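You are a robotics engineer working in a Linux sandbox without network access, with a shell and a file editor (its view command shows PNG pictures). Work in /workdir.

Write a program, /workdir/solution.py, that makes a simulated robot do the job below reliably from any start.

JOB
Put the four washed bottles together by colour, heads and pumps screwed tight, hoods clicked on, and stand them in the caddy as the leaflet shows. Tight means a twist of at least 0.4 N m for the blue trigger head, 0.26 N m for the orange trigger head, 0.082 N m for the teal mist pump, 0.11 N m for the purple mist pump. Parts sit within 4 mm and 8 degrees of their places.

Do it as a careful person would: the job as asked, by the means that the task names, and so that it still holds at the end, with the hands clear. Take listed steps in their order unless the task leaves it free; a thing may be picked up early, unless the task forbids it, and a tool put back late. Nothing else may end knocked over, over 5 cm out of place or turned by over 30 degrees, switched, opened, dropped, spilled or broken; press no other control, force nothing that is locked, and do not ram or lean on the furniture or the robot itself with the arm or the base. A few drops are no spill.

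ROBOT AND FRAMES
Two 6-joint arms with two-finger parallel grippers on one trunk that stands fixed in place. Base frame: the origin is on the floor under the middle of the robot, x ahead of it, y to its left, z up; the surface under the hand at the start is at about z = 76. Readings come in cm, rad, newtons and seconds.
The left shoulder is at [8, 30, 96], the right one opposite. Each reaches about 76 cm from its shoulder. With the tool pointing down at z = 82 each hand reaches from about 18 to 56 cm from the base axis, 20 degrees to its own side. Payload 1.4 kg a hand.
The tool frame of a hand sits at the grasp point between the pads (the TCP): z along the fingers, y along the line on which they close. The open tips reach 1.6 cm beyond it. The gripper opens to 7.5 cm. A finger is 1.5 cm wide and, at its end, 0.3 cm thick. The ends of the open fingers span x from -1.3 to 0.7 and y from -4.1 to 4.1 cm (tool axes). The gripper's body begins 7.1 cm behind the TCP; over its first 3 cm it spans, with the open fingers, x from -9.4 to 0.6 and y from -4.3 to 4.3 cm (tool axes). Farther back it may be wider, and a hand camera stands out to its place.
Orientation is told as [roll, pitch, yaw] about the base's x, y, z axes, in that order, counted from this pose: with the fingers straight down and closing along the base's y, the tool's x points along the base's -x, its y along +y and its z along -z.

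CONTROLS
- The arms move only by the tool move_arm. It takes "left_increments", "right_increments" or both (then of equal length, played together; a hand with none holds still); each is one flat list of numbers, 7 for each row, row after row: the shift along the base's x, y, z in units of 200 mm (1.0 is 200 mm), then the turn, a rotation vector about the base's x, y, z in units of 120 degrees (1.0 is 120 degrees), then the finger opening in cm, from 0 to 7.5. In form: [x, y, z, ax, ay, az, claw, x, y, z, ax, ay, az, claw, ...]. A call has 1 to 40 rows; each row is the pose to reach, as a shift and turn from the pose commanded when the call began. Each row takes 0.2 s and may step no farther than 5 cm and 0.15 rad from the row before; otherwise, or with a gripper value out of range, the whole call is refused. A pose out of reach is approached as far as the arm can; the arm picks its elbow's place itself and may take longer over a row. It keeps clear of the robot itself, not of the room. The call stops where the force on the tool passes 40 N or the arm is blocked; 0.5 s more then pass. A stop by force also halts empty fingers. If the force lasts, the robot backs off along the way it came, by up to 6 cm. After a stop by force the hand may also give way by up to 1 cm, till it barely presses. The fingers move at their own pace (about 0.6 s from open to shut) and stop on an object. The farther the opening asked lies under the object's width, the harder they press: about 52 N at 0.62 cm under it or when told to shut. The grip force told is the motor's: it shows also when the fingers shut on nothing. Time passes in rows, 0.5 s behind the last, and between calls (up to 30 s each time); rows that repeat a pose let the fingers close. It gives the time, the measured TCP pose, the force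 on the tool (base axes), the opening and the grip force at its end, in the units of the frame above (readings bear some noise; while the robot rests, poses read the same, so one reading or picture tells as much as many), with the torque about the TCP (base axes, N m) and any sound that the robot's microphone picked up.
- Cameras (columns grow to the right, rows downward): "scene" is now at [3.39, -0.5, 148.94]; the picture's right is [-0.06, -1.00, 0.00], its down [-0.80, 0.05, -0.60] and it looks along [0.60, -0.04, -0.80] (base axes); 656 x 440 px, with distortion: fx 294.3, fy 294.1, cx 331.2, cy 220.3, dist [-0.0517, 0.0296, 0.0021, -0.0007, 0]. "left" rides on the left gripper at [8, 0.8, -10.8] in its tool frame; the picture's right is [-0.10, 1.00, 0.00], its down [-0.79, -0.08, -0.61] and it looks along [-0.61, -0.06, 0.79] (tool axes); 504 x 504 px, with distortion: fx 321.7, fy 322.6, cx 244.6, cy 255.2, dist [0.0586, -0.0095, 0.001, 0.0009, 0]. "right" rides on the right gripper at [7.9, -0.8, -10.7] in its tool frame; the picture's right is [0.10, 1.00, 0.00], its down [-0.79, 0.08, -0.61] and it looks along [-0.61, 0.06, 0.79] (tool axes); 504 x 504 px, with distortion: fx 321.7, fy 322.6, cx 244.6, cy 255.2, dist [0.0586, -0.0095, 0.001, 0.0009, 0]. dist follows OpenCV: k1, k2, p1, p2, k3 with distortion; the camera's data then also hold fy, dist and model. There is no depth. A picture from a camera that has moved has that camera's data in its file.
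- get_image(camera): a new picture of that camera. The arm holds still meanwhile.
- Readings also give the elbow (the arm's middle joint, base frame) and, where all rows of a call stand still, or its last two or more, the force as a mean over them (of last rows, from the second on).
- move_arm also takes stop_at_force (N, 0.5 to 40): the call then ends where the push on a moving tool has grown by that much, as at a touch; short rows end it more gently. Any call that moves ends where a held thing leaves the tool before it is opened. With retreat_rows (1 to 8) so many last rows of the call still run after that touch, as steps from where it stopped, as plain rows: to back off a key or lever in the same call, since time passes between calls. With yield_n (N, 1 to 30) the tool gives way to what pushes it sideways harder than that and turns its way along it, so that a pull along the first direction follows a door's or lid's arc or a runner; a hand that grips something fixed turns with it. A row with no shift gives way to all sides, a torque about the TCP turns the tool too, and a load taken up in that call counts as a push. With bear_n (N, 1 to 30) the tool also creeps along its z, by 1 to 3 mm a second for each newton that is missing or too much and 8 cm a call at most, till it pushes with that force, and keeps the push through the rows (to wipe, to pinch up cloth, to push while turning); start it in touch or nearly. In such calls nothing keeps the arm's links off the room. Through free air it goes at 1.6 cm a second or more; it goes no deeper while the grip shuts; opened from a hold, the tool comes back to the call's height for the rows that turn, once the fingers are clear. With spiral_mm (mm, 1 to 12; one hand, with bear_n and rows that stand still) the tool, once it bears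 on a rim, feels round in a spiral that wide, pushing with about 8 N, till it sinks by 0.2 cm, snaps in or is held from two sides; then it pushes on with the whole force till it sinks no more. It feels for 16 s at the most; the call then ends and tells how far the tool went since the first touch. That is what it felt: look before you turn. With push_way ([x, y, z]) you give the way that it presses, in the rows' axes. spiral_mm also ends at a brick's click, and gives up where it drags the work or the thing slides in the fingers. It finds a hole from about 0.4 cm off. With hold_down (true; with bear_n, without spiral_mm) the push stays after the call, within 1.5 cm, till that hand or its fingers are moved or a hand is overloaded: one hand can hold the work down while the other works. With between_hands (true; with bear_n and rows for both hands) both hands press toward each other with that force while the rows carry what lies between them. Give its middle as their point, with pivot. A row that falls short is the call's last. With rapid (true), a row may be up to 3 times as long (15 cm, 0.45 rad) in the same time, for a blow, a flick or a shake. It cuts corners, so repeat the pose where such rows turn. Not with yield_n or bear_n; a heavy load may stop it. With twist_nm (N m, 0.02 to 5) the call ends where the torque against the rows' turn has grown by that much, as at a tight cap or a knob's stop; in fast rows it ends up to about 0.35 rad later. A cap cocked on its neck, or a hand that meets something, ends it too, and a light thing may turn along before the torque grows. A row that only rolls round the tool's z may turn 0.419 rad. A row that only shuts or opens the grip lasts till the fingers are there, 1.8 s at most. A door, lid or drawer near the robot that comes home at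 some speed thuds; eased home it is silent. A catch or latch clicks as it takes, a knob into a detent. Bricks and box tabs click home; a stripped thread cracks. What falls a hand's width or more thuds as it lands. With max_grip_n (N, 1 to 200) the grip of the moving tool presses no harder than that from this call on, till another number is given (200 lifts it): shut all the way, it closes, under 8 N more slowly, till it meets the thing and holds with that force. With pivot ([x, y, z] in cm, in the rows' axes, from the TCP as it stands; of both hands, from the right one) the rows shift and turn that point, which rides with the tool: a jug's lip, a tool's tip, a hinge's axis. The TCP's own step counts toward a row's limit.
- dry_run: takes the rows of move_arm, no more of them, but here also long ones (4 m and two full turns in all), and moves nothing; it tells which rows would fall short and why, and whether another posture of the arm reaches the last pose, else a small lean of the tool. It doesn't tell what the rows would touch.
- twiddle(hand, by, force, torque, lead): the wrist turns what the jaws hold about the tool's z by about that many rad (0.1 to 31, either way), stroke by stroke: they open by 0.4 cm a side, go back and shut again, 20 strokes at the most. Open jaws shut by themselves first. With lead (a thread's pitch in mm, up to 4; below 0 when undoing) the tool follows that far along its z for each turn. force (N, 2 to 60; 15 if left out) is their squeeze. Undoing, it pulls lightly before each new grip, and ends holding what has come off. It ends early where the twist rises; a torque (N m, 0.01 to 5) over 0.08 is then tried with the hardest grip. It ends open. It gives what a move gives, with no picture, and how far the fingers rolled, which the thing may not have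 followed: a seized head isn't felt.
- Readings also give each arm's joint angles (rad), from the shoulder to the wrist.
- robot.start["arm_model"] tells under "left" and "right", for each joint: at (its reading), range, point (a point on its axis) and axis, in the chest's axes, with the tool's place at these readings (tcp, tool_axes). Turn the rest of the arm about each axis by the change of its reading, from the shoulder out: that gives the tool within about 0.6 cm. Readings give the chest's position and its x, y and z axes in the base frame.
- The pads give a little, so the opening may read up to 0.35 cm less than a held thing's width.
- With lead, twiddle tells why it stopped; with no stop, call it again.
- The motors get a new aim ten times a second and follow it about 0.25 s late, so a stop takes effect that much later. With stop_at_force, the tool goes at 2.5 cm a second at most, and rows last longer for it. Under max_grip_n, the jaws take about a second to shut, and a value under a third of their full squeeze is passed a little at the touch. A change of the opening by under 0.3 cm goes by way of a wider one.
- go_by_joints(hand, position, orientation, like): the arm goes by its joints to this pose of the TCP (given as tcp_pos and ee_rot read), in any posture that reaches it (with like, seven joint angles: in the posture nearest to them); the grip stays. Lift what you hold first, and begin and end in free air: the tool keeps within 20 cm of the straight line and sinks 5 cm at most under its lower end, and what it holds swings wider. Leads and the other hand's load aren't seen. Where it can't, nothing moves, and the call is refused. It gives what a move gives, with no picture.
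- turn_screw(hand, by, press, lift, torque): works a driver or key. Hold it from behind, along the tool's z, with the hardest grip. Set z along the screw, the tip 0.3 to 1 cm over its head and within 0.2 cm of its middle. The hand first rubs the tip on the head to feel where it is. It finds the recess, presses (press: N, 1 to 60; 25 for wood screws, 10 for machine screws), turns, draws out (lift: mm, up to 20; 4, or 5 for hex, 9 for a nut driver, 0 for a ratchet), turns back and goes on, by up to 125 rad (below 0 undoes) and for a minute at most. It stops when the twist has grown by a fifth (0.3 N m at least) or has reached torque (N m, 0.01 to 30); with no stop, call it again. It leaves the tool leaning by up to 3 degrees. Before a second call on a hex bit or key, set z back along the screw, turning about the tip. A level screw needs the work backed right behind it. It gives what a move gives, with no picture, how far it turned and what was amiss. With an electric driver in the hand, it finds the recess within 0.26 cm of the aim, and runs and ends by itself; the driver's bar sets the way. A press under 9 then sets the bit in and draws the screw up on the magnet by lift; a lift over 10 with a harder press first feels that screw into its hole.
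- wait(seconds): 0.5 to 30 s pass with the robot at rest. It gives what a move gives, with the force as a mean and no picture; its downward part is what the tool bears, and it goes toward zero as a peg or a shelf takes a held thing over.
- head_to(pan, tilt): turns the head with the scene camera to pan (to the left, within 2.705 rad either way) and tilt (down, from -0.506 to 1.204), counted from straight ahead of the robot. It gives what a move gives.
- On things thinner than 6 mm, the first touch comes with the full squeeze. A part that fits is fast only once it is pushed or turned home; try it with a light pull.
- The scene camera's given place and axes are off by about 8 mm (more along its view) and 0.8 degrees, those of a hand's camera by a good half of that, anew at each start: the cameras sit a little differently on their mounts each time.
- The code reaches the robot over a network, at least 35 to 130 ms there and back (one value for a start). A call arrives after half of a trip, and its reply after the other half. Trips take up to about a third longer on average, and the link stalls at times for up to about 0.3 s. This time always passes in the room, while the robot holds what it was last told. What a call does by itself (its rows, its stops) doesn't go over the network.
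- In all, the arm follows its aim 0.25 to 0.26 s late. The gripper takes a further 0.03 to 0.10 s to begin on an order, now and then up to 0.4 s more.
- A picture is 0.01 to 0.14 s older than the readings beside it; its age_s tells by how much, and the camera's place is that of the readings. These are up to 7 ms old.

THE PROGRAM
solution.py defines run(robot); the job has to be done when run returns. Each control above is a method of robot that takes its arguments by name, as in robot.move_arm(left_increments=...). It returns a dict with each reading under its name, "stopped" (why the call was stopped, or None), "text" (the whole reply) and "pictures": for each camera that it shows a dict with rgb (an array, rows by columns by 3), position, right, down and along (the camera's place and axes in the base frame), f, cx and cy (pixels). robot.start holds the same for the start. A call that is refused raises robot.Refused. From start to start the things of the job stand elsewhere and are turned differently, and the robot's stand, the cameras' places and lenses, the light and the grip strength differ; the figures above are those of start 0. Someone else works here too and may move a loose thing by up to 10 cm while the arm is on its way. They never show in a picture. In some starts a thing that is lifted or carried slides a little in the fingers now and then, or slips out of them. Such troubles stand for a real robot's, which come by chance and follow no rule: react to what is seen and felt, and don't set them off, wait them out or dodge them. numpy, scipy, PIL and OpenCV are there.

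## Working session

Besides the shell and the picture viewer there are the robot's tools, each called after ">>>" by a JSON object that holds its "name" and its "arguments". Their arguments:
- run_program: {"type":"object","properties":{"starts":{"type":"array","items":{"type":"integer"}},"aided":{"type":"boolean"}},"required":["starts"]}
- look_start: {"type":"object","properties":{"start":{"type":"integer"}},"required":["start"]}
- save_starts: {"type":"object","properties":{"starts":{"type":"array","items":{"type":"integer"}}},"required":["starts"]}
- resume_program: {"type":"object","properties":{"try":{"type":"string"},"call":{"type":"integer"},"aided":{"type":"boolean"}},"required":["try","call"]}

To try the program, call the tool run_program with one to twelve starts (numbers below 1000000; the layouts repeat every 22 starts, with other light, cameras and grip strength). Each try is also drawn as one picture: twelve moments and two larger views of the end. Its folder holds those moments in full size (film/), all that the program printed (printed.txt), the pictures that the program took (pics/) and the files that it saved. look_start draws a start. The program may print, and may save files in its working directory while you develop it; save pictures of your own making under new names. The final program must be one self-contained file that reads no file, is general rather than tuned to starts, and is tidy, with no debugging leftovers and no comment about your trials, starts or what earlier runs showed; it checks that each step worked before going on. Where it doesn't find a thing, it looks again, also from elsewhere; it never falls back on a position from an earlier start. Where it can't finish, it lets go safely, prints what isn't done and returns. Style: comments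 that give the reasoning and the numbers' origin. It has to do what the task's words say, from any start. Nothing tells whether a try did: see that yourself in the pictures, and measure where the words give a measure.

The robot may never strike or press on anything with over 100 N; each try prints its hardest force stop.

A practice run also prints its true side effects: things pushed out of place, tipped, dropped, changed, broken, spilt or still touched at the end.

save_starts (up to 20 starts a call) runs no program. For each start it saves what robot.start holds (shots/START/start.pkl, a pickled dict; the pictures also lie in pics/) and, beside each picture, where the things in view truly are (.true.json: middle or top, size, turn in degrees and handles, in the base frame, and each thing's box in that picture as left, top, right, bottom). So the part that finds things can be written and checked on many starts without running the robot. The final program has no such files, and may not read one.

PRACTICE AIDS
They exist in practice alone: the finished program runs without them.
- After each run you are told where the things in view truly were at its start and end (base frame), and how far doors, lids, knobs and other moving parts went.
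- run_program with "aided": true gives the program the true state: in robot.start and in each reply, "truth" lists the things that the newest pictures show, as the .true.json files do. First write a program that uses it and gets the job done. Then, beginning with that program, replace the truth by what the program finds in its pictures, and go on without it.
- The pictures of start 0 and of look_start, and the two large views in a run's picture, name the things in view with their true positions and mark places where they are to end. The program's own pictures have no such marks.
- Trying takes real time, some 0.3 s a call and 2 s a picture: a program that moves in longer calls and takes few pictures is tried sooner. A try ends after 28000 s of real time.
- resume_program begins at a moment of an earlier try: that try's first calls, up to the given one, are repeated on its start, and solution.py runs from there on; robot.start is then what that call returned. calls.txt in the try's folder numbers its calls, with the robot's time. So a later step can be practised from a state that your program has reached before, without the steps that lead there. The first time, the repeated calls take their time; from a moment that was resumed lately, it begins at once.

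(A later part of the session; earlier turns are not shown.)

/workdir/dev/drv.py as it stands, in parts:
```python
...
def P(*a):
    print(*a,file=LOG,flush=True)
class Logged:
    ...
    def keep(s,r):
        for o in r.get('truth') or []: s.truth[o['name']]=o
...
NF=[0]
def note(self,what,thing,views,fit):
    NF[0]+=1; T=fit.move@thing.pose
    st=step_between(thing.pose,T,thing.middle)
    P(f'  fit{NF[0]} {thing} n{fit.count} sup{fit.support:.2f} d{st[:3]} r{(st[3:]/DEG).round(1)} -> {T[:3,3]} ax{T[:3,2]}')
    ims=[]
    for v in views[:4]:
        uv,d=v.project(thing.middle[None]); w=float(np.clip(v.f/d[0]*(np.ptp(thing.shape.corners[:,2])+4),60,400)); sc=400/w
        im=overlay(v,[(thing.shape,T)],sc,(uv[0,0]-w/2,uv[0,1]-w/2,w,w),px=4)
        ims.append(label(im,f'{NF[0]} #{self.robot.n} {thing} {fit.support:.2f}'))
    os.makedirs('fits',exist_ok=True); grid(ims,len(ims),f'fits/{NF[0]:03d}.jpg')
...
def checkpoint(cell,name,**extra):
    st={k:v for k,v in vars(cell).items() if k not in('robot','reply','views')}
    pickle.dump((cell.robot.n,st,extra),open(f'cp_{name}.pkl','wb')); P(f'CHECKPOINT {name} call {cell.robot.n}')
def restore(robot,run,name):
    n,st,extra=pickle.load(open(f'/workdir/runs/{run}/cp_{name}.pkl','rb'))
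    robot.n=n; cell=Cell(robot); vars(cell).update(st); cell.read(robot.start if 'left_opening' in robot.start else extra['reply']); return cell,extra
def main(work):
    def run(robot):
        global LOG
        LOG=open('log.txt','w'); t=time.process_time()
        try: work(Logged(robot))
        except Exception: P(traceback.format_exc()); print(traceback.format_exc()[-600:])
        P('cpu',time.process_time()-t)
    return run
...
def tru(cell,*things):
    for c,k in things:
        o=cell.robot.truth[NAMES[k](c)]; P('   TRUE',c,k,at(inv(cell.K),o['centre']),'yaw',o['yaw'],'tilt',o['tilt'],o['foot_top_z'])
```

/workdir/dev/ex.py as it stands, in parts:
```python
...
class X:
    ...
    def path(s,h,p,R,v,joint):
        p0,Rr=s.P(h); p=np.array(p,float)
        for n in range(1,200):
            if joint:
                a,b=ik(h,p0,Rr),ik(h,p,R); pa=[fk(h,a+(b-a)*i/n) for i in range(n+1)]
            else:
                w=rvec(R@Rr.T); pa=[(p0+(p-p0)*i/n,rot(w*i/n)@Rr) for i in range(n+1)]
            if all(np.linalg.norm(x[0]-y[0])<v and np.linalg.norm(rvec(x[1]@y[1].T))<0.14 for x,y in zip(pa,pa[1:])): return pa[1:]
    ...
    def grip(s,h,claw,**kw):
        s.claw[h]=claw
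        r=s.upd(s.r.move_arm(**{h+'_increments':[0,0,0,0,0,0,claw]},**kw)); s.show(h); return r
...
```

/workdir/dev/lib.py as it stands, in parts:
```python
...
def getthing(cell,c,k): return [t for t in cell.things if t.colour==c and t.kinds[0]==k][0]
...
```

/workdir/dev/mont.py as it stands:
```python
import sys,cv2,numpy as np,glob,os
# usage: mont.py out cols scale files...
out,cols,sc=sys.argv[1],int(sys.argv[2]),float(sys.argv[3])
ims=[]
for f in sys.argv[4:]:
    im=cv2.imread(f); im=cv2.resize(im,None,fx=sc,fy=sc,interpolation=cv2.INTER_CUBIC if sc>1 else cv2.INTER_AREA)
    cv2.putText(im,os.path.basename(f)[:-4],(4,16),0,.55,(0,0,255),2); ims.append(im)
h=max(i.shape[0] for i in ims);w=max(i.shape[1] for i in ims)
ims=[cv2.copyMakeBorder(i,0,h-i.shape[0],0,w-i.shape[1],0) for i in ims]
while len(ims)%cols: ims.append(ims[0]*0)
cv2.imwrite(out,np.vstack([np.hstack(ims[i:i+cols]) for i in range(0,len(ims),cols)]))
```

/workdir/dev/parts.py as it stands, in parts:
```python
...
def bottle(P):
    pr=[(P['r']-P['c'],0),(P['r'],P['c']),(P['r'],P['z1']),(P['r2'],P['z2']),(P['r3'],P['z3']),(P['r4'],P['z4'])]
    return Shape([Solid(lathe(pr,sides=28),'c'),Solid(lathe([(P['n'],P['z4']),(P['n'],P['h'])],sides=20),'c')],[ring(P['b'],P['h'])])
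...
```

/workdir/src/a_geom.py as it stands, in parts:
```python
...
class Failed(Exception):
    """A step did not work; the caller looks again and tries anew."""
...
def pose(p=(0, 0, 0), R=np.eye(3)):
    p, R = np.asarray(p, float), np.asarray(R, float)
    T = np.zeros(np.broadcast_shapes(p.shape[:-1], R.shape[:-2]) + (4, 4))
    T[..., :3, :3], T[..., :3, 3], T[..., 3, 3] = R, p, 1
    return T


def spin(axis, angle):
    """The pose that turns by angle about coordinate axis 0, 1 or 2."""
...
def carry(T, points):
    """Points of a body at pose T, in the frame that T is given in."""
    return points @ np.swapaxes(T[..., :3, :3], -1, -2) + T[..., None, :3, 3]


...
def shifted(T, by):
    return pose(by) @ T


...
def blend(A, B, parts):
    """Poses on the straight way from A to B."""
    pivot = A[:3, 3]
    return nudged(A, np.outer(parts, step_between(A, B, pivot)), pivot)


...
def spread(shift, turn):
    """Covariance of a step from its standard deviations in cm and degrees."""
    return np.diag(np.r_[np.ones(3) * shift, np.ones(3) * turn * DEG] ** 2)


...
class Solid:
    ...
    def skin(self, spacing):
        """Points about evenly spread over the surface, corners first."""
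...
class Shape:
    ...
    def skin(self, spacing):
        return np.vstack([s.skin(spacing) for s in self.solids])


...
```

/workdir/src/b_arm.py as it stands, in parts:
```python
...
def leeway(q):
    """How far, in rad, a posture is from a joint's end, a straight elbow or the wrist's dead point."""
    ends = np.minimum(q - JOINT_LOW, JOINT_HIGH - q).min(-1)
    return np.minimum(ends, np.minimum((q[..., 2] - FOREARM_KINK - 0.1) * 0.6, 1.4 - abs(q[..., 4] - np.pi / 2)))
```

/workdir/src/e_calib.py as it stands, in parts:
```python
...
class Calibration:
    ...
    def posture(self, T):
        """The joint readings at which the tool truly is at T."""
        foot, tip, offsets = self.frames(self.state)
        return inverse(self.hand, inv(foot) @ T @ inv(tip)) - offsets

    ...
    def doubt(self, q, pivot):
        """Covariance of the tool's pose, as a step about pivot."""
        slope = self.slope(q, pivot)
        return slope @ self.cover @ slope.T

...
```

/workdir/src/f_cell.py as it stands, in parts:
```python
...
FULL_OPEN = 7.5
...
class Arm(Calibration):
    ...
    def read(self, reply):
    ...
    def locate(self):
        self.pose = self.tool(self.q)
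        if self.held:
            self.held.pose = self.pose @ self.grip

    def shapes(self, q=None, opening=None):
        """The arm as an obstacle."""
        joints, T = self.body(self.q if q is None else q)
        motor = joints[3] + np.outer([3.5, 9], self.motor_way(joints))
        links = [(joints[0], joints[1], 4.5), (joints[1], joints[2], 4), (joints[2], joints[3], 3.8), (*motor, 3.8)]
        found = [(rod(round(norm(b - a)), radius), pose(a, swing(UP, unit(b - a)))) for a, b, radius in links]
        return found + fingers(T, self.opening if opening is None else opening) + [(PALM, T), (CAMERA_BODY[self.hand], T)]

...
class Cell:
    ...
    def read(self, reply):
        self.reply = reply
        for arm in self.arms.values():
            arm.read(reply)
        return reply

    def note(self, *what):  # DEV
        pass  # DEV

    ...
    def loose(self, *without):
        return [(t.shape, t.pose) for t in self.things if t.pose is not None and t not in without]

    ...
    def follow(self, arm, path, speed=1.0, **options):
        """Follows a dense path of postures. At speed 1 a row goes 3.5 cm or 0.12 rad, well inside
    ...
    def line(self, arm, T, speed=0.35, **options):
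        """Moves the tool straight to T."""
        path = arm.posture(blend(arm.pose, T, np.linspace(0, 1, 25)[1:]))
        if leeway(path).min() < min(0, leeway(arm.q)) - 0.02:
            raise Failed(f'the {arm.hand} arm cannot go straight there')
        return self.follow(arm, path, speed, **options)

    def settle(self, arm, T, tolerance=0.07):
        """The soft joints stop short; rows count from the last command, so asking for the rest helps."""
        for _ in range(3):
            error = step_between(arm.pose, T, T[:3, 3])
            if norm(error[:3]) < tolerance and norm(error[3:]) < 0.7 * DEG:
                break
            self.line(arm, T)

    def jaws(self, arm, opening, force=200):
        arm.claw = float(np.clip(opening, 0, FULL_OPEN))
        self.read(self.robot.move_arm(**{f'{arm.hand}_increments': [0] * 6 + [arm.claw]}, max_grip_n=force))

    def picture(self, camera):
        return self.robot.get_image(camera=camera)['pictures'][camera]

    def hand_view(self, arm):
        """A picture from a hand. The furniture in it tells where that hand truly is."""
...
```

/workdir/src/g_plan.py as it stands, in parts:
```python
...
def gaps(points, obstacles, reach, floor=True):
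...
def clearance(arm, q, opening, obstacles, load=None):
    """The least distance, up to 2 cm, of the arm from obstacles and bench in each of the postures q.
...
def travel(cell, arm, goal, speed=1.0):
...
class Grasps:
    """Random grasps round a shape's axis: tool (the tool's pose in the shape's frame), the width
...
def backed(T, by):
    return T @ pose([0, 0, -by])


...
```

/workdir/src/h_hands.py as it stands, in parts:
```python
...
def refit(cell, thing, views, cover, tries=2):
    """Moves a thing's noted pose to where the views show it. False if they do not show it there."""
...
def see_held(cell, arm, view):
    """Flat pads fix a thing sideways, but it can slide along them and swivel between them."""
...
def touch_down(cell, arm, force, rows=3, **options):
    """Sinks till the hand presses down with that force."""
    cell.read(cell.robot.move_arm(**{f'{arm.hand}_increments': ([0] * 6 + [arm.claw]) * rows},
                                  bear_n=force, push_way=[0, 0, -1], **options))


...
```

```bash
cd /workdir/runs/013_start15; tail -n +16 log.txt | cut -c1-260; python ../../dev/mont.py ../../v/a.png 4 0.9 fits/*.jpg
```

```text
 #13 t22.3  l n12 p[25.81, 54.79, 107.61] F[0.4, 0.6, 0.4] T[-0.01, -0.01, -0.03] o7.49/0.2   
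PLAN teal body left body m11.6 op+2.2 z2.7 | tilt49 az-72 p[-15.6 -11.1  79.3] lw0.64 -> tilt49 az-42 p[-8.6 -8.3 79.3] lw0.58
 #14 t24.7  l n1 p[25.77, 54.75, 107.57] F[1.0, 0.8, 0.6] T[-0.04, 0.04, -0.01] o6.01/0.1 {'max_grip_n': 200}  
 #15 t31.8  l n32 p[27.44, -22.27, 81.84] F[0.5, -0.9, 0.8] T[0.04, 0.0, -0.02] o6.01/0.0   
 #16 pic left
  fit1 teal body n161 sup0.93 d[ 0.09 -0.31  0.05] r[-0.3  0.6  0. ] -> [-15.76 -10.93  76.65] ax[0.01 0.   1.  ]
 #17 t33.3  l n3 p[28.34, -23.23, 81.59] F[-1.1, 2.5, -0.2] T[0.03, 0.0, 0.04] o6.01/0.0   
 #18 t34.5  l n3 p[28.81, -24.31, 81.11] F[-1.4, 2.8, 1.1] T[-0.02, 0.0, -0.02] o6.01/0.1   
 #19 t35.5  l n2 p[28.64, -24.15, 80.97] F[3.0, -5.4, -2.5] T[-0.03, -0.04, -0.03] o6.01/0.1   
 #20 t36.6  l n2 p[28.64, -24.1, 80.99] F[2.2, -4.1, -0.1] T[0.03, 0.04, 0.04] o6.01/0.0   
 #21 t37.6  l n2 p[28.68, -24.07, 81.04] F[-0.3, -0.4, -0.9] T[0.0, -0.01, -0.01] o6.01/0.1   
 #22 t39.3  l n4 p[29.27, -25.88, 79.74] F[0.7, 0.0, 1.8] T[0.06, 0.02, 0.03] o6.01/0.1 {'stop_at_force': 20}  
 #23 t40.4  l n2 p[29.24, -25.9, 79.49] F[-0.8, 2.9, 0.9] T[-0.02, 0.02, 0.01] o6.01/0.0   
 #24 t41.9  l n1 p[29.24, -25.86, 79.41] F[0.9, -1.2, 0.7] T[0.1, 0.03, 0.02] o3.61/60.5 {'max_grip_n': 200}  
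 #25 t43.7  l n4 p[29.29, -25.79, 82.22] F[1.2, -1.4, -2.0] T[-0.02, -0.01, 0.03] o3.61/60.8 {'stop_at_force': 25}  
 #26 pic left
  fit2 teal body n91 sup0.95 d[-0.02 -0.09  0.17] r[ 2.1 -0.1 -0. ] -> [-15.6  -10.7   79.37] ax[ 0.01 -0.04  1.  ]
 #27 t46.2  l n8 p[36.08, -23.13, 82.66] F[-3.3, 5.8, 0.1] T[-0.05, -0.04, -0.04] o3.61/59.8   
 #28 pic left
  fit3 teal body n93 sup0.91 d[-0.01 -0.01 -0.  ] r[0.2 0.4 0. ] -> [-9.3  -8.32 80.09] ax[ 0.   -0.01  1.  ]
 #29 t47.5  l n2 p[36.28, -22.75, 81.99] F[-2.4, 5.1, 1.4] T[0.0, -0.06, -0.1] o3.61/59.3   
 #30 t48.5  l n2 p[36.44, -22.78, 82.15] F[1.2, -1.6, -0.6] T[0.0, -0.02, 0.02] o3.61/59.9   
 #31 t49.5  l n2 p[36.28, -22.75, 82.06] F[3.5, -6.3, -2.5] T[-0.01, -0.01, -0.07] o3.61/59.8   
 #32 t51.1  l n3 p[36.37, -22.72, 79.85] F[-0.6, 0.4, 1.7] T[0.05, -0.01, 0.01] o3.61/60.1 {'stop_at_force': 20}  
 #33 t52.1  l n2 p[36.3, -22.8, 79.5] F[-4.0, 6.7, 1.3] T[-0.07, -0.04, -0.05] o3.61/60.1   
 #34 t53.1  l n2 p[36.26, -22.83, 79.57] F[-0.1, 1.0, -0.7] T[-0.01, 0.02, -0.01] o3.61/59.9   
 #35 t54.1  l n2 p[36.27, -22.65, 79.53] F[1.0, 1.1, -3.0] T[-0.04, -0.02, -0.02] o3.61/59.6   
before touch [-8.96 -7.86 77.  ]
 #36 t55.4  l n3 p[36.34, -22.71, 79.16] F[-3.4, 6.6, 5.9] T[0.13, 0.15, -0.03] o3.61/59.9 {'bear_n': 3, 'push_way': [0, 0, -1]}  
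after touch [-8.93 -7.89 76.57] [-0. -0.  1.]
 #37 t57.2  l n1 p[36.4, -22.7, 79.28] F[-0.1, 0.2, -0.7] T[0.01, -0.02, -0.01] o6.03/0.0 {'max_grip_n': 200}  
 #38 t58.8  l n5 p[33.72, -20.33, 81.57] F[1.4, -3.6, -0.6] T[0.0, 0.01, -0.03] o6.03/0.1   
 #39 pic left
  fit4 teal body n164 sup0.89 d[ 0.15 -0.16  0.08] r[-0.4  0.3  0. ] -> [-8.81 -8.09 76.65] ax[0.   0.01 1.  ]
   TRUE teal body [-8.8 -7.7 81. ] yaw -133.0 tilt 0 [76.6, 85.4]
 #40 t66.0  l n31 p[25.56, 54.8, 107.89] F[2.4, 1.5, 2.7] T[0.0, 0.02, 0.06] o6.03/0.0   
CHECKPOINT body call 40
PLAN teal pump right collar m10.2 op+1.4 z2.0 | tilt0 az0 p[ -4.1 -20.3  86.4] lw0.39 -> tilt0 az-130 p[-8.8 -8.  86.7] lw0.52
 #41 t69.3  r n1 p[25.84, -54.98, 107.84] F[-0.7, 0.2, -0.7] T[-0.01, 0.01, 0.0] o3.69/0.0 {'max_grip_n': 200}  
 #42 t74.5  r n23 p[40.41, -35.27, 90.51] F[-0.5, -0.5, 1.7] T[0.03, 0.0, 0.01] o3.69/0.1   
 #43 pic right
  fit5 teal pump n99 sup0.93 d[ 0.04 -0.03  0.04] r[-0.1 -0.1 -0. ] -> [ -4.06 -20.33  84.44] ax[-0.  0.  1.]
 #44 t75.8  r n2 p[40.45, -34.9, 89.54] F[-4.3, 0.3, -0.3] T[0.06, -0.01, -0.01] o3.69/0.1   
 #45 t76.8  r n2 p[40.46, -35.22, 88.58] F[1.3, 1.3, 0.9] T[0.02, 0.03, 0.0] o3.69/0.1   
 #46 t77.9  r n2 p[40.46, -35.19, 88.49] F[-1.2, 0.8, -0.3] T[0.02, -0.02, 0.0] o3.69/0.0   
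 #47 t79.5  r n3 p[40.49, -35.1, 86.18] F[-0.2, 1.0, 1.2] T[0.05, 0.01, 0.0] o3.69/0.0 {'stop_at_force': 20}  
 #48 t80.5  r n2 p[40.29, -35.18, 86.04] F[1.3, -0.1, 0.4] T[0.02, 0.0, -0.02] o3.69/0.0   
 #49 t81.5  r n2 p[40.36, -35.15, 86.1] F[-0.8, 0.1, -0.9] T[0.02, -0.04, -0.06] o3.69/0.1   
 #50 t82.5  r n1 p[40.42, -35.09, 86.16] F[0.2, 0.1, 0.8] T[0.01, 0.01, -0.05] o2.26/60.1 {'max_grip_n': 200}  
 #51 t86.2  r n8 p[40.63, -35.06, 93.69] F[0.9, -0.4, -1.0] T[0.01, -0.04, -0.01] o2.26/60.5 {'stop_at_force': 25}  
 #52 pic right
  fit6 teal pump n152 sup0.82 d[-0.01 -0.18  0.09] r[ 0.8 -0.5  0. ] -> [ -3.97 -20.3   92.09] ax[-0.01 -0.01  1.  ]
 #53 t88.5  r n7 p[35.87, -23.12, 95.0] F[1.0, -0.2, 1.9] T[-0.01, 0.05, 0.04] o2.26/60.3   
 #54 pic right
  fit7 teal pump n153 sup0.83 d[ 0.01 -0.    0.  ] r[-0.2 -0.1  0. ] -> [-8.74 -8.05 93.32] ax[0.   0.01 1.  ]
  fit8 teal body n103 sup0.98 d[-0.02  0.38  0.04] r[ 0.3 -0.3 -0. ] -> [-8.81 -7.68 76.69] ax[-0.  0.  1.]
 #55 t89.9  r n2 p[35.83, -22.77, 94.89] F[-1.4, -2.5, 0.9] T[-0.02, 0.06, 0.02] o2.26/60.0   
 #56 t91.9  r n4 p[35.72, -22.81, 91.46] F[1.2, 1.3, 0.5] T[0.0, -0.01, 0.01] o2.26/60.7 {'stop_at_force': 20}  
 #57 t93.9  r n4 p[35.54, -22.83, 87.87] F[0.1, -0.3, 1.1] T[0.0, 0.02, 0.0] o2.26/60.2 {'stop_at_force': 20}  
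 #58 pic right
  fit9 teal pump n131 sup0.81 d[ 0.01 -0.03  0.04] r[ 0.4 -0.2 -0. ] -> [-9.03 -7.73 86.25] ax[-0.   -0.01  1.  ]
 #59 t95.2  r n2 p[35.72, -22.76, 87.82] F[-2.7, -0.5, -0.2] T[-0.02, 0.0, -0.02] o2.26/59.7   
 #60 t96.2  r n2 p[35.84, -22.76, 87.86] F[-1.4, 0.7, 1.4] T[0.01, 0.03, -0.01] o2.26/60.3   
 #61 t97.3  r n2 p[35.7, -22.86, 87.73] F[1.5, 1.4, 0.1] T[-0.03, 0.04, -0.01] o2.26/60.2   
   TRUE teal body [-8.8 -7.7 81. ] yaw -133.0 tilt 0 [76.6, 85.4]
   TRUE teal pump [-9.  -7.6 84.1] yaw -15.0 tilt 0 [79.1, 89.2]
 #62 t98.3  r n2 p[35.73, -22.78, 86.91] F[0.6, 1.3, 1.8] T[-0.06, -0.03, 0.04] o2.26/59.9 {'stop_at_force': 20}  
 #63 t99.5  r n3 p[35.73, -22.74, 86.45] F[1.0, 0.6, 4.1] T[0.11, 0.09, -0.06] o2.26/59.8 {'bear_n': 4, 'push_way': [0, 0, -1]}  
pump z [0.02 0.05 8.14] roll -1.518
 #64 pic right
   TRUE teal body [-8.9 -7.6 81. ] yaw -134.0 tilt 0 [76.6, 85.4]
   TRUE teal pump [-8.9 -7.6 82.9] yaw -15.0 tilt 1 [77.9, 87.9]
CHECKPOINT pump call 64
cpu 6.989165132
```

```bash
cd /workdir; cat > solution.py <<'E'
import sys
sys.path.insert(0,'/workdir/dev')
from drv import *
def turn(cell,a,by,speed=1,**k):
    th=a.held; n=int(abs(by)/.05)+2
    Ts=th.pose@spin(2,-np.linspace(0,by,n)[1:])@inv(a.grip)
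    return cell.follow(a,a.posture(Ts),speed,**k)
def work(robot):
    cell,ex=restore(robot,'013_start15','pump'); R,L=cell.arms['right'],cell.arms['left']
    b,pu,ho=(getthing(cell,'teal',k) for k in('body','pump','hood')); a=R
    def st(): tru(cell,('teal','body'),('teal','pump'))
    P('roll',a.q[5]); turn(cell,a,1.9-a.q[5],bear_n=8); st(); P('z',pu.pose[2,3]-b.pose[2,3])
    T=a.pose; cell.line(a,shifted(T,UP)); st(); turn(cell,a,-3.7); st()
    cell.line(a,pose(T[:3,3]+.3*UP,a.pose[:3,:3])); touch_down(cell,a,4); st()
    turn(cell,a,3.0,bear_n=8); st(); P('z',pu.pose[2,3]-b.pose[2,3])
    T=a.pose; cell.line(a,shifted(T,UP)); turn(cell,a,-3.0)
    cell.line(a,pose(T[:3,3]+.3*UP,a.pose[:3,:3])); touch_down(cell,a,4); st()
    checkpoint(cell,'near',reply=cell.reply)
    for f in (8,8,8,8,8,15,15,22,22,30,30):
        turn(cell,a,.33,.6,bear_n=f); st()
run=main(work)
E
```

```text
(no output)
```

>>> {"name": "resume_program", "arguments": {"try": "runs/013_start15", "call": 64, "aided": true}}

```text
start 15: the program ran to its end; ended at 155 s after 25 calls; force stops 0; side effects: sb teal pump is still touched; picture: runs/014_start15/film.png
truly, at the start (base frame, cm): blue sprayer body middle [53.8, -1.5, 82.4], turned -52.0 degrees; teal mister body middle [28.7, -25.6, 81.0], turned -163.0 degrees; purple mister body middle [36.8, 7.4, 81.0], turned -121.0 degrees; orange sprayer body middle [29.9, 0.1, 82.4], turned -38.0 degrees; blue trigger head middle [50.4, -35.0, 84.7], turned 0.0 degrees; orange trigger head middle [47.1, -51.6, 79.0], turned -122.0 degrees; teal mist pump middle [40.4, -35.3, 82.6], turned -28.0 degrees; purple mist pump middle [40.5, -42.0, 82.6], turned -90.0 degrees; teal spray hood middle [32.4, -37.8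, 77.8], turned -114.0 degrees; purple spray hood middle [35.1, -46.4, 77.8], turned 35.0 degrees; sponge middle [65.0, 38.0, 77.6]; blue gym shorts middle [45.7, 57.9, 79.5], its own corners (two of the hem, then the upper outer ends) [[46.9, 62.2, 76.1], [35.2, 61.5, 76.1], [34.0, 50.6, 76.5], [48.6, 48.1, 76.2]], the middle of its top edge [38.3, 55.3, 76.2], 18% lying open; left bench drawer middle [44.8, 8.0, 63.3], slid to 0.0 (shut 0.0, open 31.0); right bench drawer middle [44.8, -54.0, 63.3], slid to 0.0 (shut 0.0, open 31.0)
truly, at the end (base frame, cm): blue sprayer body middle [53.8, -1.5, 82.4], turned -52.0 degrees; teal mister body middle [33.9, -23.1, 81.0], turned 123.0 degrees; purple mister body middle [36.8, 7.4, 81.0], turned -121.0 degrees; orange sprayer body middle [29.9, 0.1, 82.4], turned -39.0 degrees; blue trigger head middle [50.4, -35.0, 84.7], turned 0.0 degrees; orange trigger head middle [47.1, -51.6, 79.0], turned -122.0 degrees; teal mist pump middle [33.9, -23.0, 82.5], turned 155.0 degrees; purple mist pump middle [40.5, -42.0, 82.6], turned -90.0 degrees; teal spray hood middle [32.4, -37.8, 77.8], turned -114.0 degrees; purple spray hood middle [35.1, -46.4, 77.8], turned 35.0 degrees; brown work mat middle [42.5, -15.0, 81.3], turned -90.0 degrees; bottle caddy middle [44.5, -15.0, 78.4], turned -90.0 degrees; bottle leaflet middle [68.5, -30.0, 89.3], turned -90.0 degrees; blue gym shorts middle [45.7, 57.9, 79.5], its own corners (two of the hem, then the upper outer ends) [[46.9, 62.2, 76.1], [35.2, 61.5, 76.1], [34.0, 50.6, 76.5], [48.6, 48.1, 76.2]], the middle of its top edge [38.3, 55.3, 76.2], 18% lying open; right bench drawer middle [44.8, -54.0, 63.3], slid to 0.0 (shut 0.0, open 31.0); left bench drawer middle [44.8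, 8.0, 63.3], slid to 0.0 (shut 0.0, open 31.0)
truly, parts that move: left bench drawer slides from 0 (shut) to 310 (open) mm: 0 at the start, 0 to 0 on the way, 0 at the end; right bench drawer slides from 0 (shut) to 310 (open) mm: 0 at the start, 0 to 0 on the way, 0 at the end
```

```bash
cd /workdir/runs/014_start15; cat log.txt | cut -c1-220
```

```text
roll -1.518
 #65 t105.3  r n25 p[35.57, -22.95, 86.26] F[3.2, -0.7, 7.9] T[-0.16, 0.01, 0.05] o2.26/59.6 {'bear_n': 8}  
 #66 t106.9  r n5 p[35.49, -22.95, 86.11] F[0.4, -0.1, 8.4] T[-0.14, 0.04, 0.05] o2.26/59.6 {'bear_n': 8}  
   TRUE teal body [-8.9 -7.7 81. ] yaw -141.0 tilt 1 [76.5, 85.4]
   TRUE teal pump [-9.  -7.7 82.7] yaw 149.0 tilt 1 [77.7, 87.8]
z 7.947050518315166
 #67 t107.9  r n2 p[35.83, -23.01, 86.72] F[-0.6, 1.0, -1.5] T[0.03, -0.03, 0.05] o2.26/60.1   
   TRUE teal body [-8.5 -7.8 81.5] yaw -141.0 tilt 1 [77.1, 86.0]
   TRUE teal pump [-8.5 -7.8 83.3] yaw 149.0 tilt 1 [78.2, 88.3]
 #68 t113.3  r n24 p[36.01, -22.79, 86.79] F[2.9, 0.3, -1.0] T[-0.01, 0.01, -0.04] o2.26/60.0   
 #69 t115.6  r n8 p[35.86, -22.78, 86.84] F[2.2, 1.7, -0.1] T[0.01, 0.0, -0.06] o2.26/60.1   
   TRUE teal body [-8.7 -7.6 81.6] yaw 71.0 tilt 1 [77.1, 86.0]
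   TRUE teal pump [-8.7 -7.6 83.3] yaw 1.0 tilt 1 [78.3, 88.4]
 #70 t116.6  r n2 p[35.56, -23.18, 86.52] F[0.5, 1.8, -0.7] T[-0.01, 0.03, 0.0] o2.26/59.7   
 #71 t117.8  r n3 p[35.57, -23.19, 86.21] F[0.9, 1.1, 6.1] T[0.1, 0.15, 0.0] o2.26/59.5 {'bear_n': 4, 'push_way': [0, 0, -1]}  
   TRUE teal body [-9. -8. 81.] yaw 71.0 tilt 1 [76.6, 85.4]
   TRUE teal pump [-9.  -8.  82.7] yaw 1.0 tilt 1 [77.7, 87.8]
 #72 t123.4  r n25 p[35.55, -23.37, 86.15] F[2.5, 0.6, 9.8] T[-0.21, -0.06, 0.07] o2.26/60.3 {'bear_n': 8}  
 #73 t124.4  r n2 p[35.55, -23.34, 86.13] F[1.9, 0.3, 8.1] T[-0.12, 0.02, 0.01] o2.26/60.4 {'bear_n': 8}  
   TRUE teal body [-9.  -8.1 81. ] yaw 65.0 tilt 1 [76.6, 85.4]
   TRUE teal pump [-9.  -8.1 82.6] yaw -171.0 tilt 1 [77.5, 87.7]
z 7.860872232240425
 #74 t125.5  r n2 p[35.99, -23.35, 86.73] F[0.3, 0.2, -1.8] T[0.03, -0.06, 0.0] o2.26/60.3   
 #75 t131.1  r n25 p[35.87, -23.2, 86.69] F[-1.4, -0.3, 0.2] T[0.02, -0.02, -0.06] o2.26/59.6   
 #76 t132.1  r n2 p[35.72, -23.1, 86.75] F[2.0, 1.1, -1.1] T[-0.01, 0.03, -0.03] o2.26/59.7   
 #77 t133.1  r n2 p[35.78, -23.42, 86.44] F[0.8, 0.5, 0.6] T[-0.01, 0.02, -0.04] o2.26/59.7   
 #78 t134.3  r n3 p[35.77, -23.45, 86.11] F[-0.6, 1.6, 3.5] T[0.06, 0.1, 0.0] o2.26/60.3 {'bear_n': 4, 'push_way': [0, 0, -1]}  
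   TRUE teal body [-8.8 -8.2 81. ] yaw -124.0 tilt 1 [76.6, 85.5]
   TRUE teal pump [-8.8 -8.2 82.6] yaw 0.0 tilt 1 [77.6, 87.7]
CHECKPOINT near call 78
 #79 t136.2  r n6 p[35.8, -23.53, 86.08] F[-0.6, 0.3, 8.2] T[0.17, 0.08, 0.04] o2.26/59.8 {'bear_n': 8}  
   TRUE teal body [-8.8 -8.3 81. ] yaw -127.0 tilt 1 [76.5, 85.4]
   TRUE teal pump [-8.8 -8.3 82.6] yaw -18.0 tilt 1 [77.5, 87.7]
 #80 t138.0  r n6 p[35.83, -23.6, 86.14] F[-1.6, 0.0, 7.6] T[0.09, 0.05, 0.01] o2.26/59.7 {'bear_n': 8}  
   TRUE teal body [-8.8 -8.4 81. ] yaw -131.0 tilt 1 [76.6, 85.4]
   TRUE teal pump [-8.8 -8.4 82.6] yaw -36.0 tilt 1 [77.5, 87.6]
 #81 t139.8  r n6 p[35.75, -23.68, 86.16] F[-1.7, -1.1, 9.3] T[0.11, 0.07, 0.09] o2.26/60.1 {'bear_n': 8}  
   TRUE teal body [-8.9 -8.5 81. ] yaw -136.0 tilt 1 [76.5, 85.5]
   TRUE teal pump [-8.9 -8.5 82.6] yaw -56.0 tilt 2 [77.5, 87.7]
 #82 t141.7  r n6 p[35.78, -23.71, 86.19] F[-0.9, 0.0, 8.6] T[0.11, 0.01, 0.04] o2.26/59.4 {'bear_n': 8}  
   TRUE teal body [-8.9 -8.6 81. ] yaw -138.0 tilt 1 [76.6, 85.4]
   TRUE teal pump [-8.9 -8.5 82.6] yaw -74.0 tilt 1 [77.5, 87.6]
 #83 t143.5  r n6 p[35.63, -23.77, 86.19] F[2.5, 0.6, 11.9] T[0.08, 0.04, 0.04] o2.26/60.4 {'bear_n': 8}  
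   TRUE teal body [-9.  -8.6 81. ] yaw -144.0 tilt 1 [76.5, 85.5]
   TRUE teal pump [-9.  -8.6 82.5] yaw -93.0 tilt 1 [77.5, 87.6]
 #84 t145.3  r n6 p[35.39, -23.88, 86.11] F[1.4, -0.1, 17.1] T[0.1, -0.07, 0.05] o2.26/60.0 {'bear_n': 15}  
   TRUE teal body [-9.2 -8.8 81. ] yaw -157.0 tilt 2 [76.5, 85.4]
   TRUE teal pump [-9.2 -8.7 82.5] yaw -112.0 tilt 2 [77.4, 87.6]
 #85 t147.1  r n6 p[35.1, -23.89, 86.13] F[1.8, -1.6, 13.5] T[-0.03, -0.04, 0.03] o2.26/60.0 {'bear_n': 15}  
   TRUE teal body [-9.5 -8.9 81. ] yaw -173.0 tilt 1 [76.5, 85.4]
   TRUE teal pump [-9.5 -8.8 82.5] yaw -131.0 tilt 1 [77.5, 87.6]
 #86 t149.0  r n6 p[34.76, -23.8, 85.99] F[-0.7, -2.6, 22.5] T[-0.04, -0.13, -0.01] o2.26/60.3 {'bear_n': 22}  
   TRUE teal body [-9.8 -8.8 81. ] yaw 173.0 tilt 1 [76.5, 85.4]
   TRUE teal pump [-9.8 -8.8 82.5] yaw -149.0 tilt 1 [77.4, 87.6]
 #87 t150.9  r n6 p[34.47, -23.71, 85.98] F[0.1, -3.0, 21.8] T[0.0, -0.03, 0.04] o2.26/60.1 {'bear_n': 22}  
   TRUE teal body [-10.1  -8.7  81. ] yaw 157.0 tilt 2 [76.5, 85.5]
   TRUE teal pump [-10.1  -8.7  82.5] yaw -168.0 tilt 2 [77.4, 87.6]
 #88 t152.7  r n6 p[34.01, -23.46, 85.64] F[-3.0, -4.2, 28.3] T[-0.12, -0.03, 0.04] o2.26/60.5 {'bear_n': 30}  
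   TRUE teal body [-10.5  -8.4  81. ] yaw 139.0 tilt 2 [76.5, 85.5]
   TRUE teal pump [-10.4  -8.4  82.5] yaw 173.0 tilt 2 [77.4, 87.6]
 #89 t154.5  r n6 p[33.68, -23.11, 85.48] F[-2.4, -4.2, 29.7] T[-0.04, -0.03, 0.04] o2.26/60.4 {'bear_n': 30}  
   TRUE teal body [-10.6  -8.1  81. ] yaw 123.0 tilt 2 [76.5, 85.5]
   TRUE teal pump [-10.6  -8.   82.5] yaw 155.0 tilt 2 [77.4, 87.6]
cpu 0.18034516000000006
```

```bash
cd /workdir; cat > src/i_screw.py <<'E'


# ---------------------------------------------------------------------------------------------
# Screwing. A bottle on the mat just spins along, and beside the upper hand there is no room for
# a second one down there. So one stroke on the mat starts the thread, and the rest is done in
# the air, with the other hand round the bottle.
# ---------------------------------------------------------------------------------------------

def turn(cell, arm, by, speed=1.0, **options):
    """Turns what is held clockwise about its own axis."""
    angles = np.linspace(0, by, int(abs(by) / 0.05) + 2)[1:]
    return cell.follow(arm, arm.posture(arm.held.pose @ spin(2, -angles) @ inv(arm.grip)), speed, **options)


def unrolled(arm, T):
    """Poses of what is held, turned about its axis till the wrist's roll is in mid-range."""
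    for _ in range(2):
        T = T @ spin(2, -SIDE[arm.hand] * arm.posture(T @ inv(arm.grip))[..., 5])
    return T


STROKE = 2.4


def find_meeting(cell, arm):
    """A pose in the air for the held bottle, at the start of a stroke, and a grasp for the other
    hand, such that both hands have room all through the stroke."""
    other, shape, count = cell.other(arm), arm.held.shape, 20000
    places = RNG.uniform([24, -20, 84], [44, 20, 96], (count, 3))
    T = unrolled(arm, arm.base @ pose(places, rot(RNG.normal(0, 0.25, (count, 3)) * [1, 1, 0])))
    sweep = spin(2, np.linspace(STROKE, -STROKE, 7) / 2) @ inv(arm.grip)
    ease = leeway(arm.posture(T[:, None] @ sweep[::2])).min(1)
    T, ease = T[ease > 0.2], ease[ease > 0.2]
    grasps = Grasps(shape, 4000, ['body'], (80 * DEG, 115 * DEG))
    grasps.keep((grasps.tool[:, 2, 3] > 2) & (grasps.tool[:, 2, 3] < 4.5) & (grasps.merit > grasps.merit.max() - 0.2))
    i, k = RNG.integers(len(T), size=60000), RNG.integers(len(grasps.tool), size=60000)
    tools = T[i] @ grasps.tool[k]
    ease = np.minimum(ease[i], np.minimum(*(leeway(other.posture(backed(tools, back))) for back in (0, 7))))
    obstacles, best = FIXTURES + cell.loose(arm.held), None
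    for j in np.argsort(-np.minimum(ease, 0.4) - T[i, 2, 2])[:60]:
        holding = other.posture(np.array([backed(tools[j], back) for back in (0, 3.5, 7)]))
        turning = arm.posture(T[i[j]] @ sweep)
        gap = min(clearance(other, holding, FULL_OPEN, obstacles + arm.shapes(turning[0])).min(),
                  clearance(arm, turning, arm.opening, obstacles + other.shapes(holding[0], FULL_OPEN)).min(),
                  gaps(carry(T[i[j]], shape.skin(0.7)), obstacles, 2).min())
        if ease[j] > 0.1 and (best is None or gap > best[0] + 0.2):
            best = gap, T[i[j]] @ spin(2, STROKE / 2), spin(2, -STROKE / 2) @ grasps.tool[k[j]], grasps.width[k[j]]
    if best is None or best[0] < 0.8:
        raise Failed('no room for both hands at the bottle')
    cell.note('text', best[0], best[1][:3, 2:].T)
    return best[1:]
E
python - <<'E'
def sub(p,a,b):
    s=open(p).read(); assert a in s,(p,a); open(p,'w').write(s.replace(a,b))
sub('dev/drv.py','''def note(self,what,thing,views,fit):
''','''def note(self,what,*args):
    if what=='text': return P('  ',*args)
    thing,views,fit=args
''')
sub('src/f_cell.py','''    def settle(self, arm, T, tolerance=0.07):
        """The soft joints stop short; rows count from the last command, so asking for the rest helps."""
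        for _ in range(3):''','''    def settle(self, arm, T, tolerance=0.1):
        """The soft joints stop short; rows count from the last command, so asking for the rest
        helps. A joint that breaks loose tends to overshoot, hence not all of the rest."""
        for part in (0.9, 0.7, 0.7):''')
sub('src/f_cell.py','''                break
            self.line(arm, T)''','''                break
            self.line(arm, blend(arm.pose, T, [part])[0])''')
E
cat > solution.py <<'E'
import sys
sys.path.insert(0,'/workdir/dev')
from drv import *
def both(cell,tag=''):
    s=''
    for a in cell.arms.values():
        ax=cell.arms['right'].held.pose[:3,2]; s+=f" {a.hand[0]}: Tax {a.torque@ax:.2f} F{a.force} q5 {a.q[5]/DEG:.1f}"
    tr=cell.robot.truth; s+=f" yaws {tr['teal mister body']['yaw']} {tr['teal mist pump']['yaw']} rel {(tr['teal mister body']['yaw']-tr['teal mist pump']['yaw'])%360}"
    P('  B',tag,s)
def work(robot):
    cell,ex=restore(robot,'014_start15','near'); R,L=cell.arms['right'],cell.arms['left']
    b,pu,ho=(getthing(cell,'teal',k) for k in('body','pump','hood')); a=R
    b.kinds+=('pump',); cell.things.remove(pu); a.held=b; a.grip=a.grip@pose([0,0,-7.85]); a.locate()
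    cell.line(a,shifted(a.pose,3*UP)); see_held(cell,a,cell.hand_view(a))
    T,tool,width=find_meeting(cell,a)
    travel(cell,a,a.posture(T@inv(a.grip)))
    cell.jaws(L,min(7.5,width+3)); travel(cell,L,L.posture(backed(b.pose@tool,6)))
    v=cell.hand_view(L); seen=b.pose.copy()
    refit(cell,b,[v],spread(.4,1.5)+L.doubt(L.q,b.middle),3); G=b.pose@tool
    cell.line(L,backed(G,2)); cell.line(L,G); cell.settle(L,G); cell.jaws(L,0); a.locate()
    for c in ('scene','right','left'): cell.picture(c)
    both(cell); checkpoint(cell,'met',reply=cell.reply)
    for k in range(26):
        turn(cell,a,.09,.5); both(cell)
    cell.picture('right')
run=main(work)
E
```

```text
(no output)
```

>>> {"name": "resume_program", "arguments": {"try": "runs/014_start15", "call": 78, "aided": true}}

```text
start 15: the program ran to its end; ended at 187 s after 42 calls; force stops 0; side effects: sb teal is still touched; sb teal pump is still touched; picture: runs/015_start15/film.png
truly, at the start (base frame, cm): blue sprayer body middle [53.8, -1.5, 82.4], turned -52.0 degrees; teal mister body middle [28.7, -25.6, 81.0], turned -163.0 degrees; purple mister body middle [36.8, 7.4, 81.0], turned -121.0 degrees; orange sprayer body middle [29.9, 0.1, 82.4], turned -38.0 degrees; blue trigger head middle [50.4, -35.0, 84.7], turned 0.0 degrees; orange trigger head middle [47.1, -51.6, 79.0], turned -122.0 degrees; teal mist pump middle [40.4, -35.3, 82.6], turned -28.0 degrees; purple mist pump middle [40.5, -42.0, 82.6], turned -90.0 degrees; teal spray hood middle [32.4, -37.8, 77.8], turned -114.0 degrees; purple spray hood middle [35.1, -46.4, 77.8], turned 35.0 degrees; sponge middle [65.0, 38.0, 77.6]; blue gym shorts middle [45.7, 57.9, 79.5], its own corners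 (two of the hem, then the upper outer ends) [[46.9, 62.2, 76.1], [35.2, 61.5, 76.1], [34.0, 50.6, 76.5], [48.6, 48.1, 76.2]], the middle of its top edge [38.3, 55.3, 76.2], 18% lying open; left bench drawer middle [44.8, 8.0, 63.3], slid to 0.0 (shut 0.0, open 31.0); right bench drawer middle [44.8, -54.0, 63.3], slid to 0.0 (shut 0.0, open 31.0)
truly, at the end (base frame, cm): blue sprayer body middle [53.8, -1.5, 82.4], turned -52.0 degrees; teal mister body middle [32.2, 9.6, 91.7], turned -149.0 degrees; purple mister body middle [36.8, 7.4, 81.0], turned -121.0 degrees; orange sprayer body middle [29.9, 0.1, 82.4], turned -38.0 degrees; teal mist pump middle [32.2, 8.9, 93.1], turned -119.0 degrees; left bench drawer middle [44.8, 8.0, 63.3], slid to 0.0 (shut 0.0, open 31.0); bottle caddy middle [44.5, -15.0, 78.4], turned -90.0 degrees; brown work mat middle [42.5, -15.0, 81.3], turned -90.0 degrees; sponge middle [65.0, 38.0, 77.6]
truly, parts that move: left bench drawer slides from 0 (shut) to 310 (open) mm: 0 at the start, 0 to 0 on the way, 0 at the end; right bench drawer slides from 0 (shut) to 310 (open) mm: 0 at the start, 0 to 0 on the way, 0 at the end
```

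```bash
cd /workdir/runs/015_start15; head -24 log.txt | cut -c1-220; tail -n +25 log.txt | grep -E "B|STOP|\['|Trace|Err" | cut -c1-200
```

```text
 #79 t135.8  r n4 p[35.81, -23.38, 88.82] F[-0.2, -0.1, -2.8] T[-0.01, -0.01, 0.0] o2.26/59.6   
 #80 pic right
  fit1 teal bottle n194 sup0.90 d[-0.03 -0.02  0.07] r[-0.5  0.2 -0. ] -> [-8.64 -8.29 79.5 ] ax[-0.01 -0.    1.  ]
   1.9318871767767527 [[ -0.06  -0.48   0.87]
 [-11.35  26.57  88.81]]
 #81 t140.7  r n17 p[32.91, 6.47, 96.64] F[3.2, 4.8, 1.2] T[-0.04, 0.0, 0.0] o2.26/59.9   
 #82 t141.7  l n1 p[25.52, 54.74, 107.86] F[0.5, -0.5, -0.3] T[0.0, -0.01, -0.02] o6.81/0.1 {'max_grip_n': 200}  
 #83 t145.9  l n18 p[34.59, 14.94, 93.8] F[2.4, 0.3, 1.0] T[0.06, -0.03, 0.03] o6.81/0.2   
 #84 pic left
  fit2 teal bottle n147 sup0.95 d[-0.18 -0.02 -0.55] r[ 1.8 -0.1  0.1] -> [-11.45  26.43  88.25] ax[-0.06 -0.5   0.86]
 #85 t148.3  l n7 p[33.36, 11.52, 91.33] F[2.9, 1.9, -1.7] T[0.02, 0.0, 0.0] o6.81/0.1   
 #86 t149.8  l n4 p[33.32, 9.99, 90.37] F[0.4, 1.2, 1.0] T[0.02, 0.01, 0.0] o6.81/0.0   
 #87 t150.8  l n2 p[33.11, 9.92, 90.15] F[0.2, 0.3, 0.5] T[0.0, 0.0, 0.01] o6.81/0.2   
 #88 t151.8  l n2 p[33.11, 9.94, 90.2] F[0.2, 0.4, -0.1] T[-0.01, -0.05, -0.02] o6.81/0.2   
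 #89 t152.8  l n2 p[33.1, 9.93, 90.24] F[0.5, 0.1, -0.7] T[0.02, 0.0, 0.0] o6.81/0.1   
 #90 t154.3  l n1 p[33.15, 9.98, 90.23] F[-2.5, -0.9, 0.6] T[0.14, -0.05, 0.0] o3.61/59.5 {'max_grip_n': 200}  
 #91 pic scene
 #92 pic right
 #93 pic left
  B   l: Tax 0.02 F[-2.5 -0.9  0.6] q5 87.4 r: Tax 0.00 F[ 1.6  0.1 -0.6] q5 -63.7 yaws -132.0 -5.0 rel 233.0
CHECKPOINT met call 93
 #94 t155.9  r n3 p[32.87, 6.32, 96.62] F[1.5, 1.3, 1.2] T[-0.08, 0.06, 0.04] o2.26/60.2   
  B   l: Tax -0.04 F[-2.  -1.1  1. ] q5 87.3 r: Tax 0.01 F[1.5 1.3 1.2] q5 -58.9 yaws -132.0 -9.0 rel 237.0
 #95 t157.2  r n3 p[32.73, 6.4, 96.58] F[-3.0, -4.6, -2.8] T[-0.04, 0.03, 0.06] o2.26/60.1   
  B   l: Tax -0.05 F[-1.  -0.7  1.9] q5 87.0 r: Tax 0.04 F[-3.  -4.6 -2.8] q5 -53.6 yaws -132.0 -14.0 rel 242.0
  B   l: Tax -0.00 F[-1.   0.   1.1] q5 87.0 r: Tax 0.05 F[-0.9 -2.6 -2.1] q5 -48.9 yaws -132.0 -19.0 rel 247.0
  B   l: Tax -0.01 F[-1.5  0.8  0.1] q5 86.9 r: Tax 0.09 F[2.4 1.7 3.9] q5 -43.8 yaws -132.0 -24.0 rel 252.0
  B   l: Tax -0.00 F[-0.3  0.1  0.6] q5 86.7 r: Tax 0.05 F[-2.8 -2.8 -3. ] q5 -39.2 yaws -132.0 -28.0 rel 256.0
  B   l: Tax -0.00 F[-0.6  0.3  0.5] q5 86.7 r: Tax 0.04 F[4.5 3.9 2. ] q5 -34.5 yaws -132.0 -33.0 rel 261.0
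  B   l: Tax 0.00 F[0.6 0.9 0.8] q5 86.6 r: Tax 0.08 F[-5.5 -5.5 -2.7] q5 -29.6 yaws -132.0 -38.0 rel 266.0
  B   l: Tax -0.02 F[0.  1.2 0. ] q5 86.6 r: Tax 0.04 F[1.  0.7 1.7] q5 -24.8 yaws -132.0 -43.0 rel 271.0
  B   l: Tax 0.03 F[-0.9  0.8 -0.5] q5 86.6 r: Tax 0.00 F[3.2 2.7 1.4] q5 -20.1 yaws -132.0 -48.0 rel 276.0
  B   l: Tax 0.00 F[-0.3  1.2  0.6] q5 86.5 r: Tax 0.03 F[-4.4 -6.6 -2.5] q5 -15.6 yaws -132.0 -53.0 rel 281.0
  B   l: Tax -0.03 F[-0.2  0.9  0. ] q5 86.6 r: Tax 0.03 F[-2.4 -2.  -0.7] q5 -11.3 yaws -132.0 -58.0 rel 286.0
  B   l: Tax -0.02 F[0.  1.4 0.5] q5 86.6 r: Tax 0.05 F[-2.9 -5.1 -0.6] q5 -6.1 yaws -132.0 -64.0 rel 292.0
  B   l: Tax -0.05 F[0.2 1.1 0.5] q5 86.6 r: Tax 0.03 F[-3.1 -2.5 -1.2] q5 -1.8 yaws -132.0 -69.0 rel 297.0
  B   l: Tax -0.03 F[-1.3  1.7  0.1] q5 86.5 r: Tax 0.06 F[ 0.  -1.1 -0.1] q5 3.0 yaws -132.0 -74.0 rel 302.0
  B   l: Tax -0.06 F[0.  2.1 0.1] q5 86.4 r: Tax 0.11 F[-5.  -6.6 -2.9] q5 7.7 yaws -132.0 -80.0 rel 308.0
  B   l: Tax -0.11 F[-0.4  1.8  0.4] q5 86.4 r: Tax 0.13 F[-2.6 -3.6 -0.2] q5 12.2 yaws -132.0 -86.0 rel 314.0
  B   l: Tax -0.08 F[-0.2  1.3 -0.4] q5 86.5 r: Tax 0.14 F[ 0.5 -0.7  2.7] q5 16.5 yaws -132.0 -91.0 rel 319.0
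  B   l: Tax -0.13 F[0.5 2.3 0.6] q5 86.6 r: Tax 0.12 F[ 2.2 -0.1  3.1] q5 21.2 yaws -132.0 -97.0 rel 325.0
  B   l: Tax -0.36 F[-0.4  2.  -0.3] q5 86.4 r: Tax 0.34 F[-0.8 -3.1  0.6] q5 24.6 yaws -132.0 -101.0 rel 329.0
  B   l: Tax -0.97 F[1.2 1.5 0.3] q5 86.3 r: Tax 1.03 F[0.2 1.5 1.2] q5 25.8 yaws -133.0 -102.0 rel 329.0
  B   l: Tax -0.76 F[0.6 0.7 0.1] q5 86.5 r: Tax 0.76 F[-1.2 -0.1  1.4] q5 32.4 yaws -140.0 -110.0 rel 330.0
  B   l: Tax -0.97 F[ 1.3  1.7 -0.3] q5 86.6 r: Tax 0.97 F[-1.1 -0.8  1.5] q5 35.7 yaws -144.0 -114.0 rel 330.0
  B   l: Tax -1.00 F[0.8 1.7 0.3] q5 86.6 r: Tax 1.02 F[-0.1 -0.5  1.1] q5 39.8 yaws -148.0 -119.0 rel 331.0
  B   l: Tax -1.12 F[1.6 1.3 0.8] q5 86.6 r: Tax 1.25 F[-1.8 -0.7  1.4] q5 44.4 yaws -148.0 -119.0 rel 331.0
  B   l: Tax -0.98 F[ 0.   1.3 -1.4] q5 86.8 r: Tax 1.02 F[2.6 1.  3.2] q5 49.8 yaws -149.0 -119.0 rel 330.0
  B   l: Tax -0.80 F[0.3 1.5 0.1] q5 86.8 r: Tax 0.89 F[1.3 0.4 1.8] q5 55.3 yaws -149.0 -119.0 rel 330.0
```

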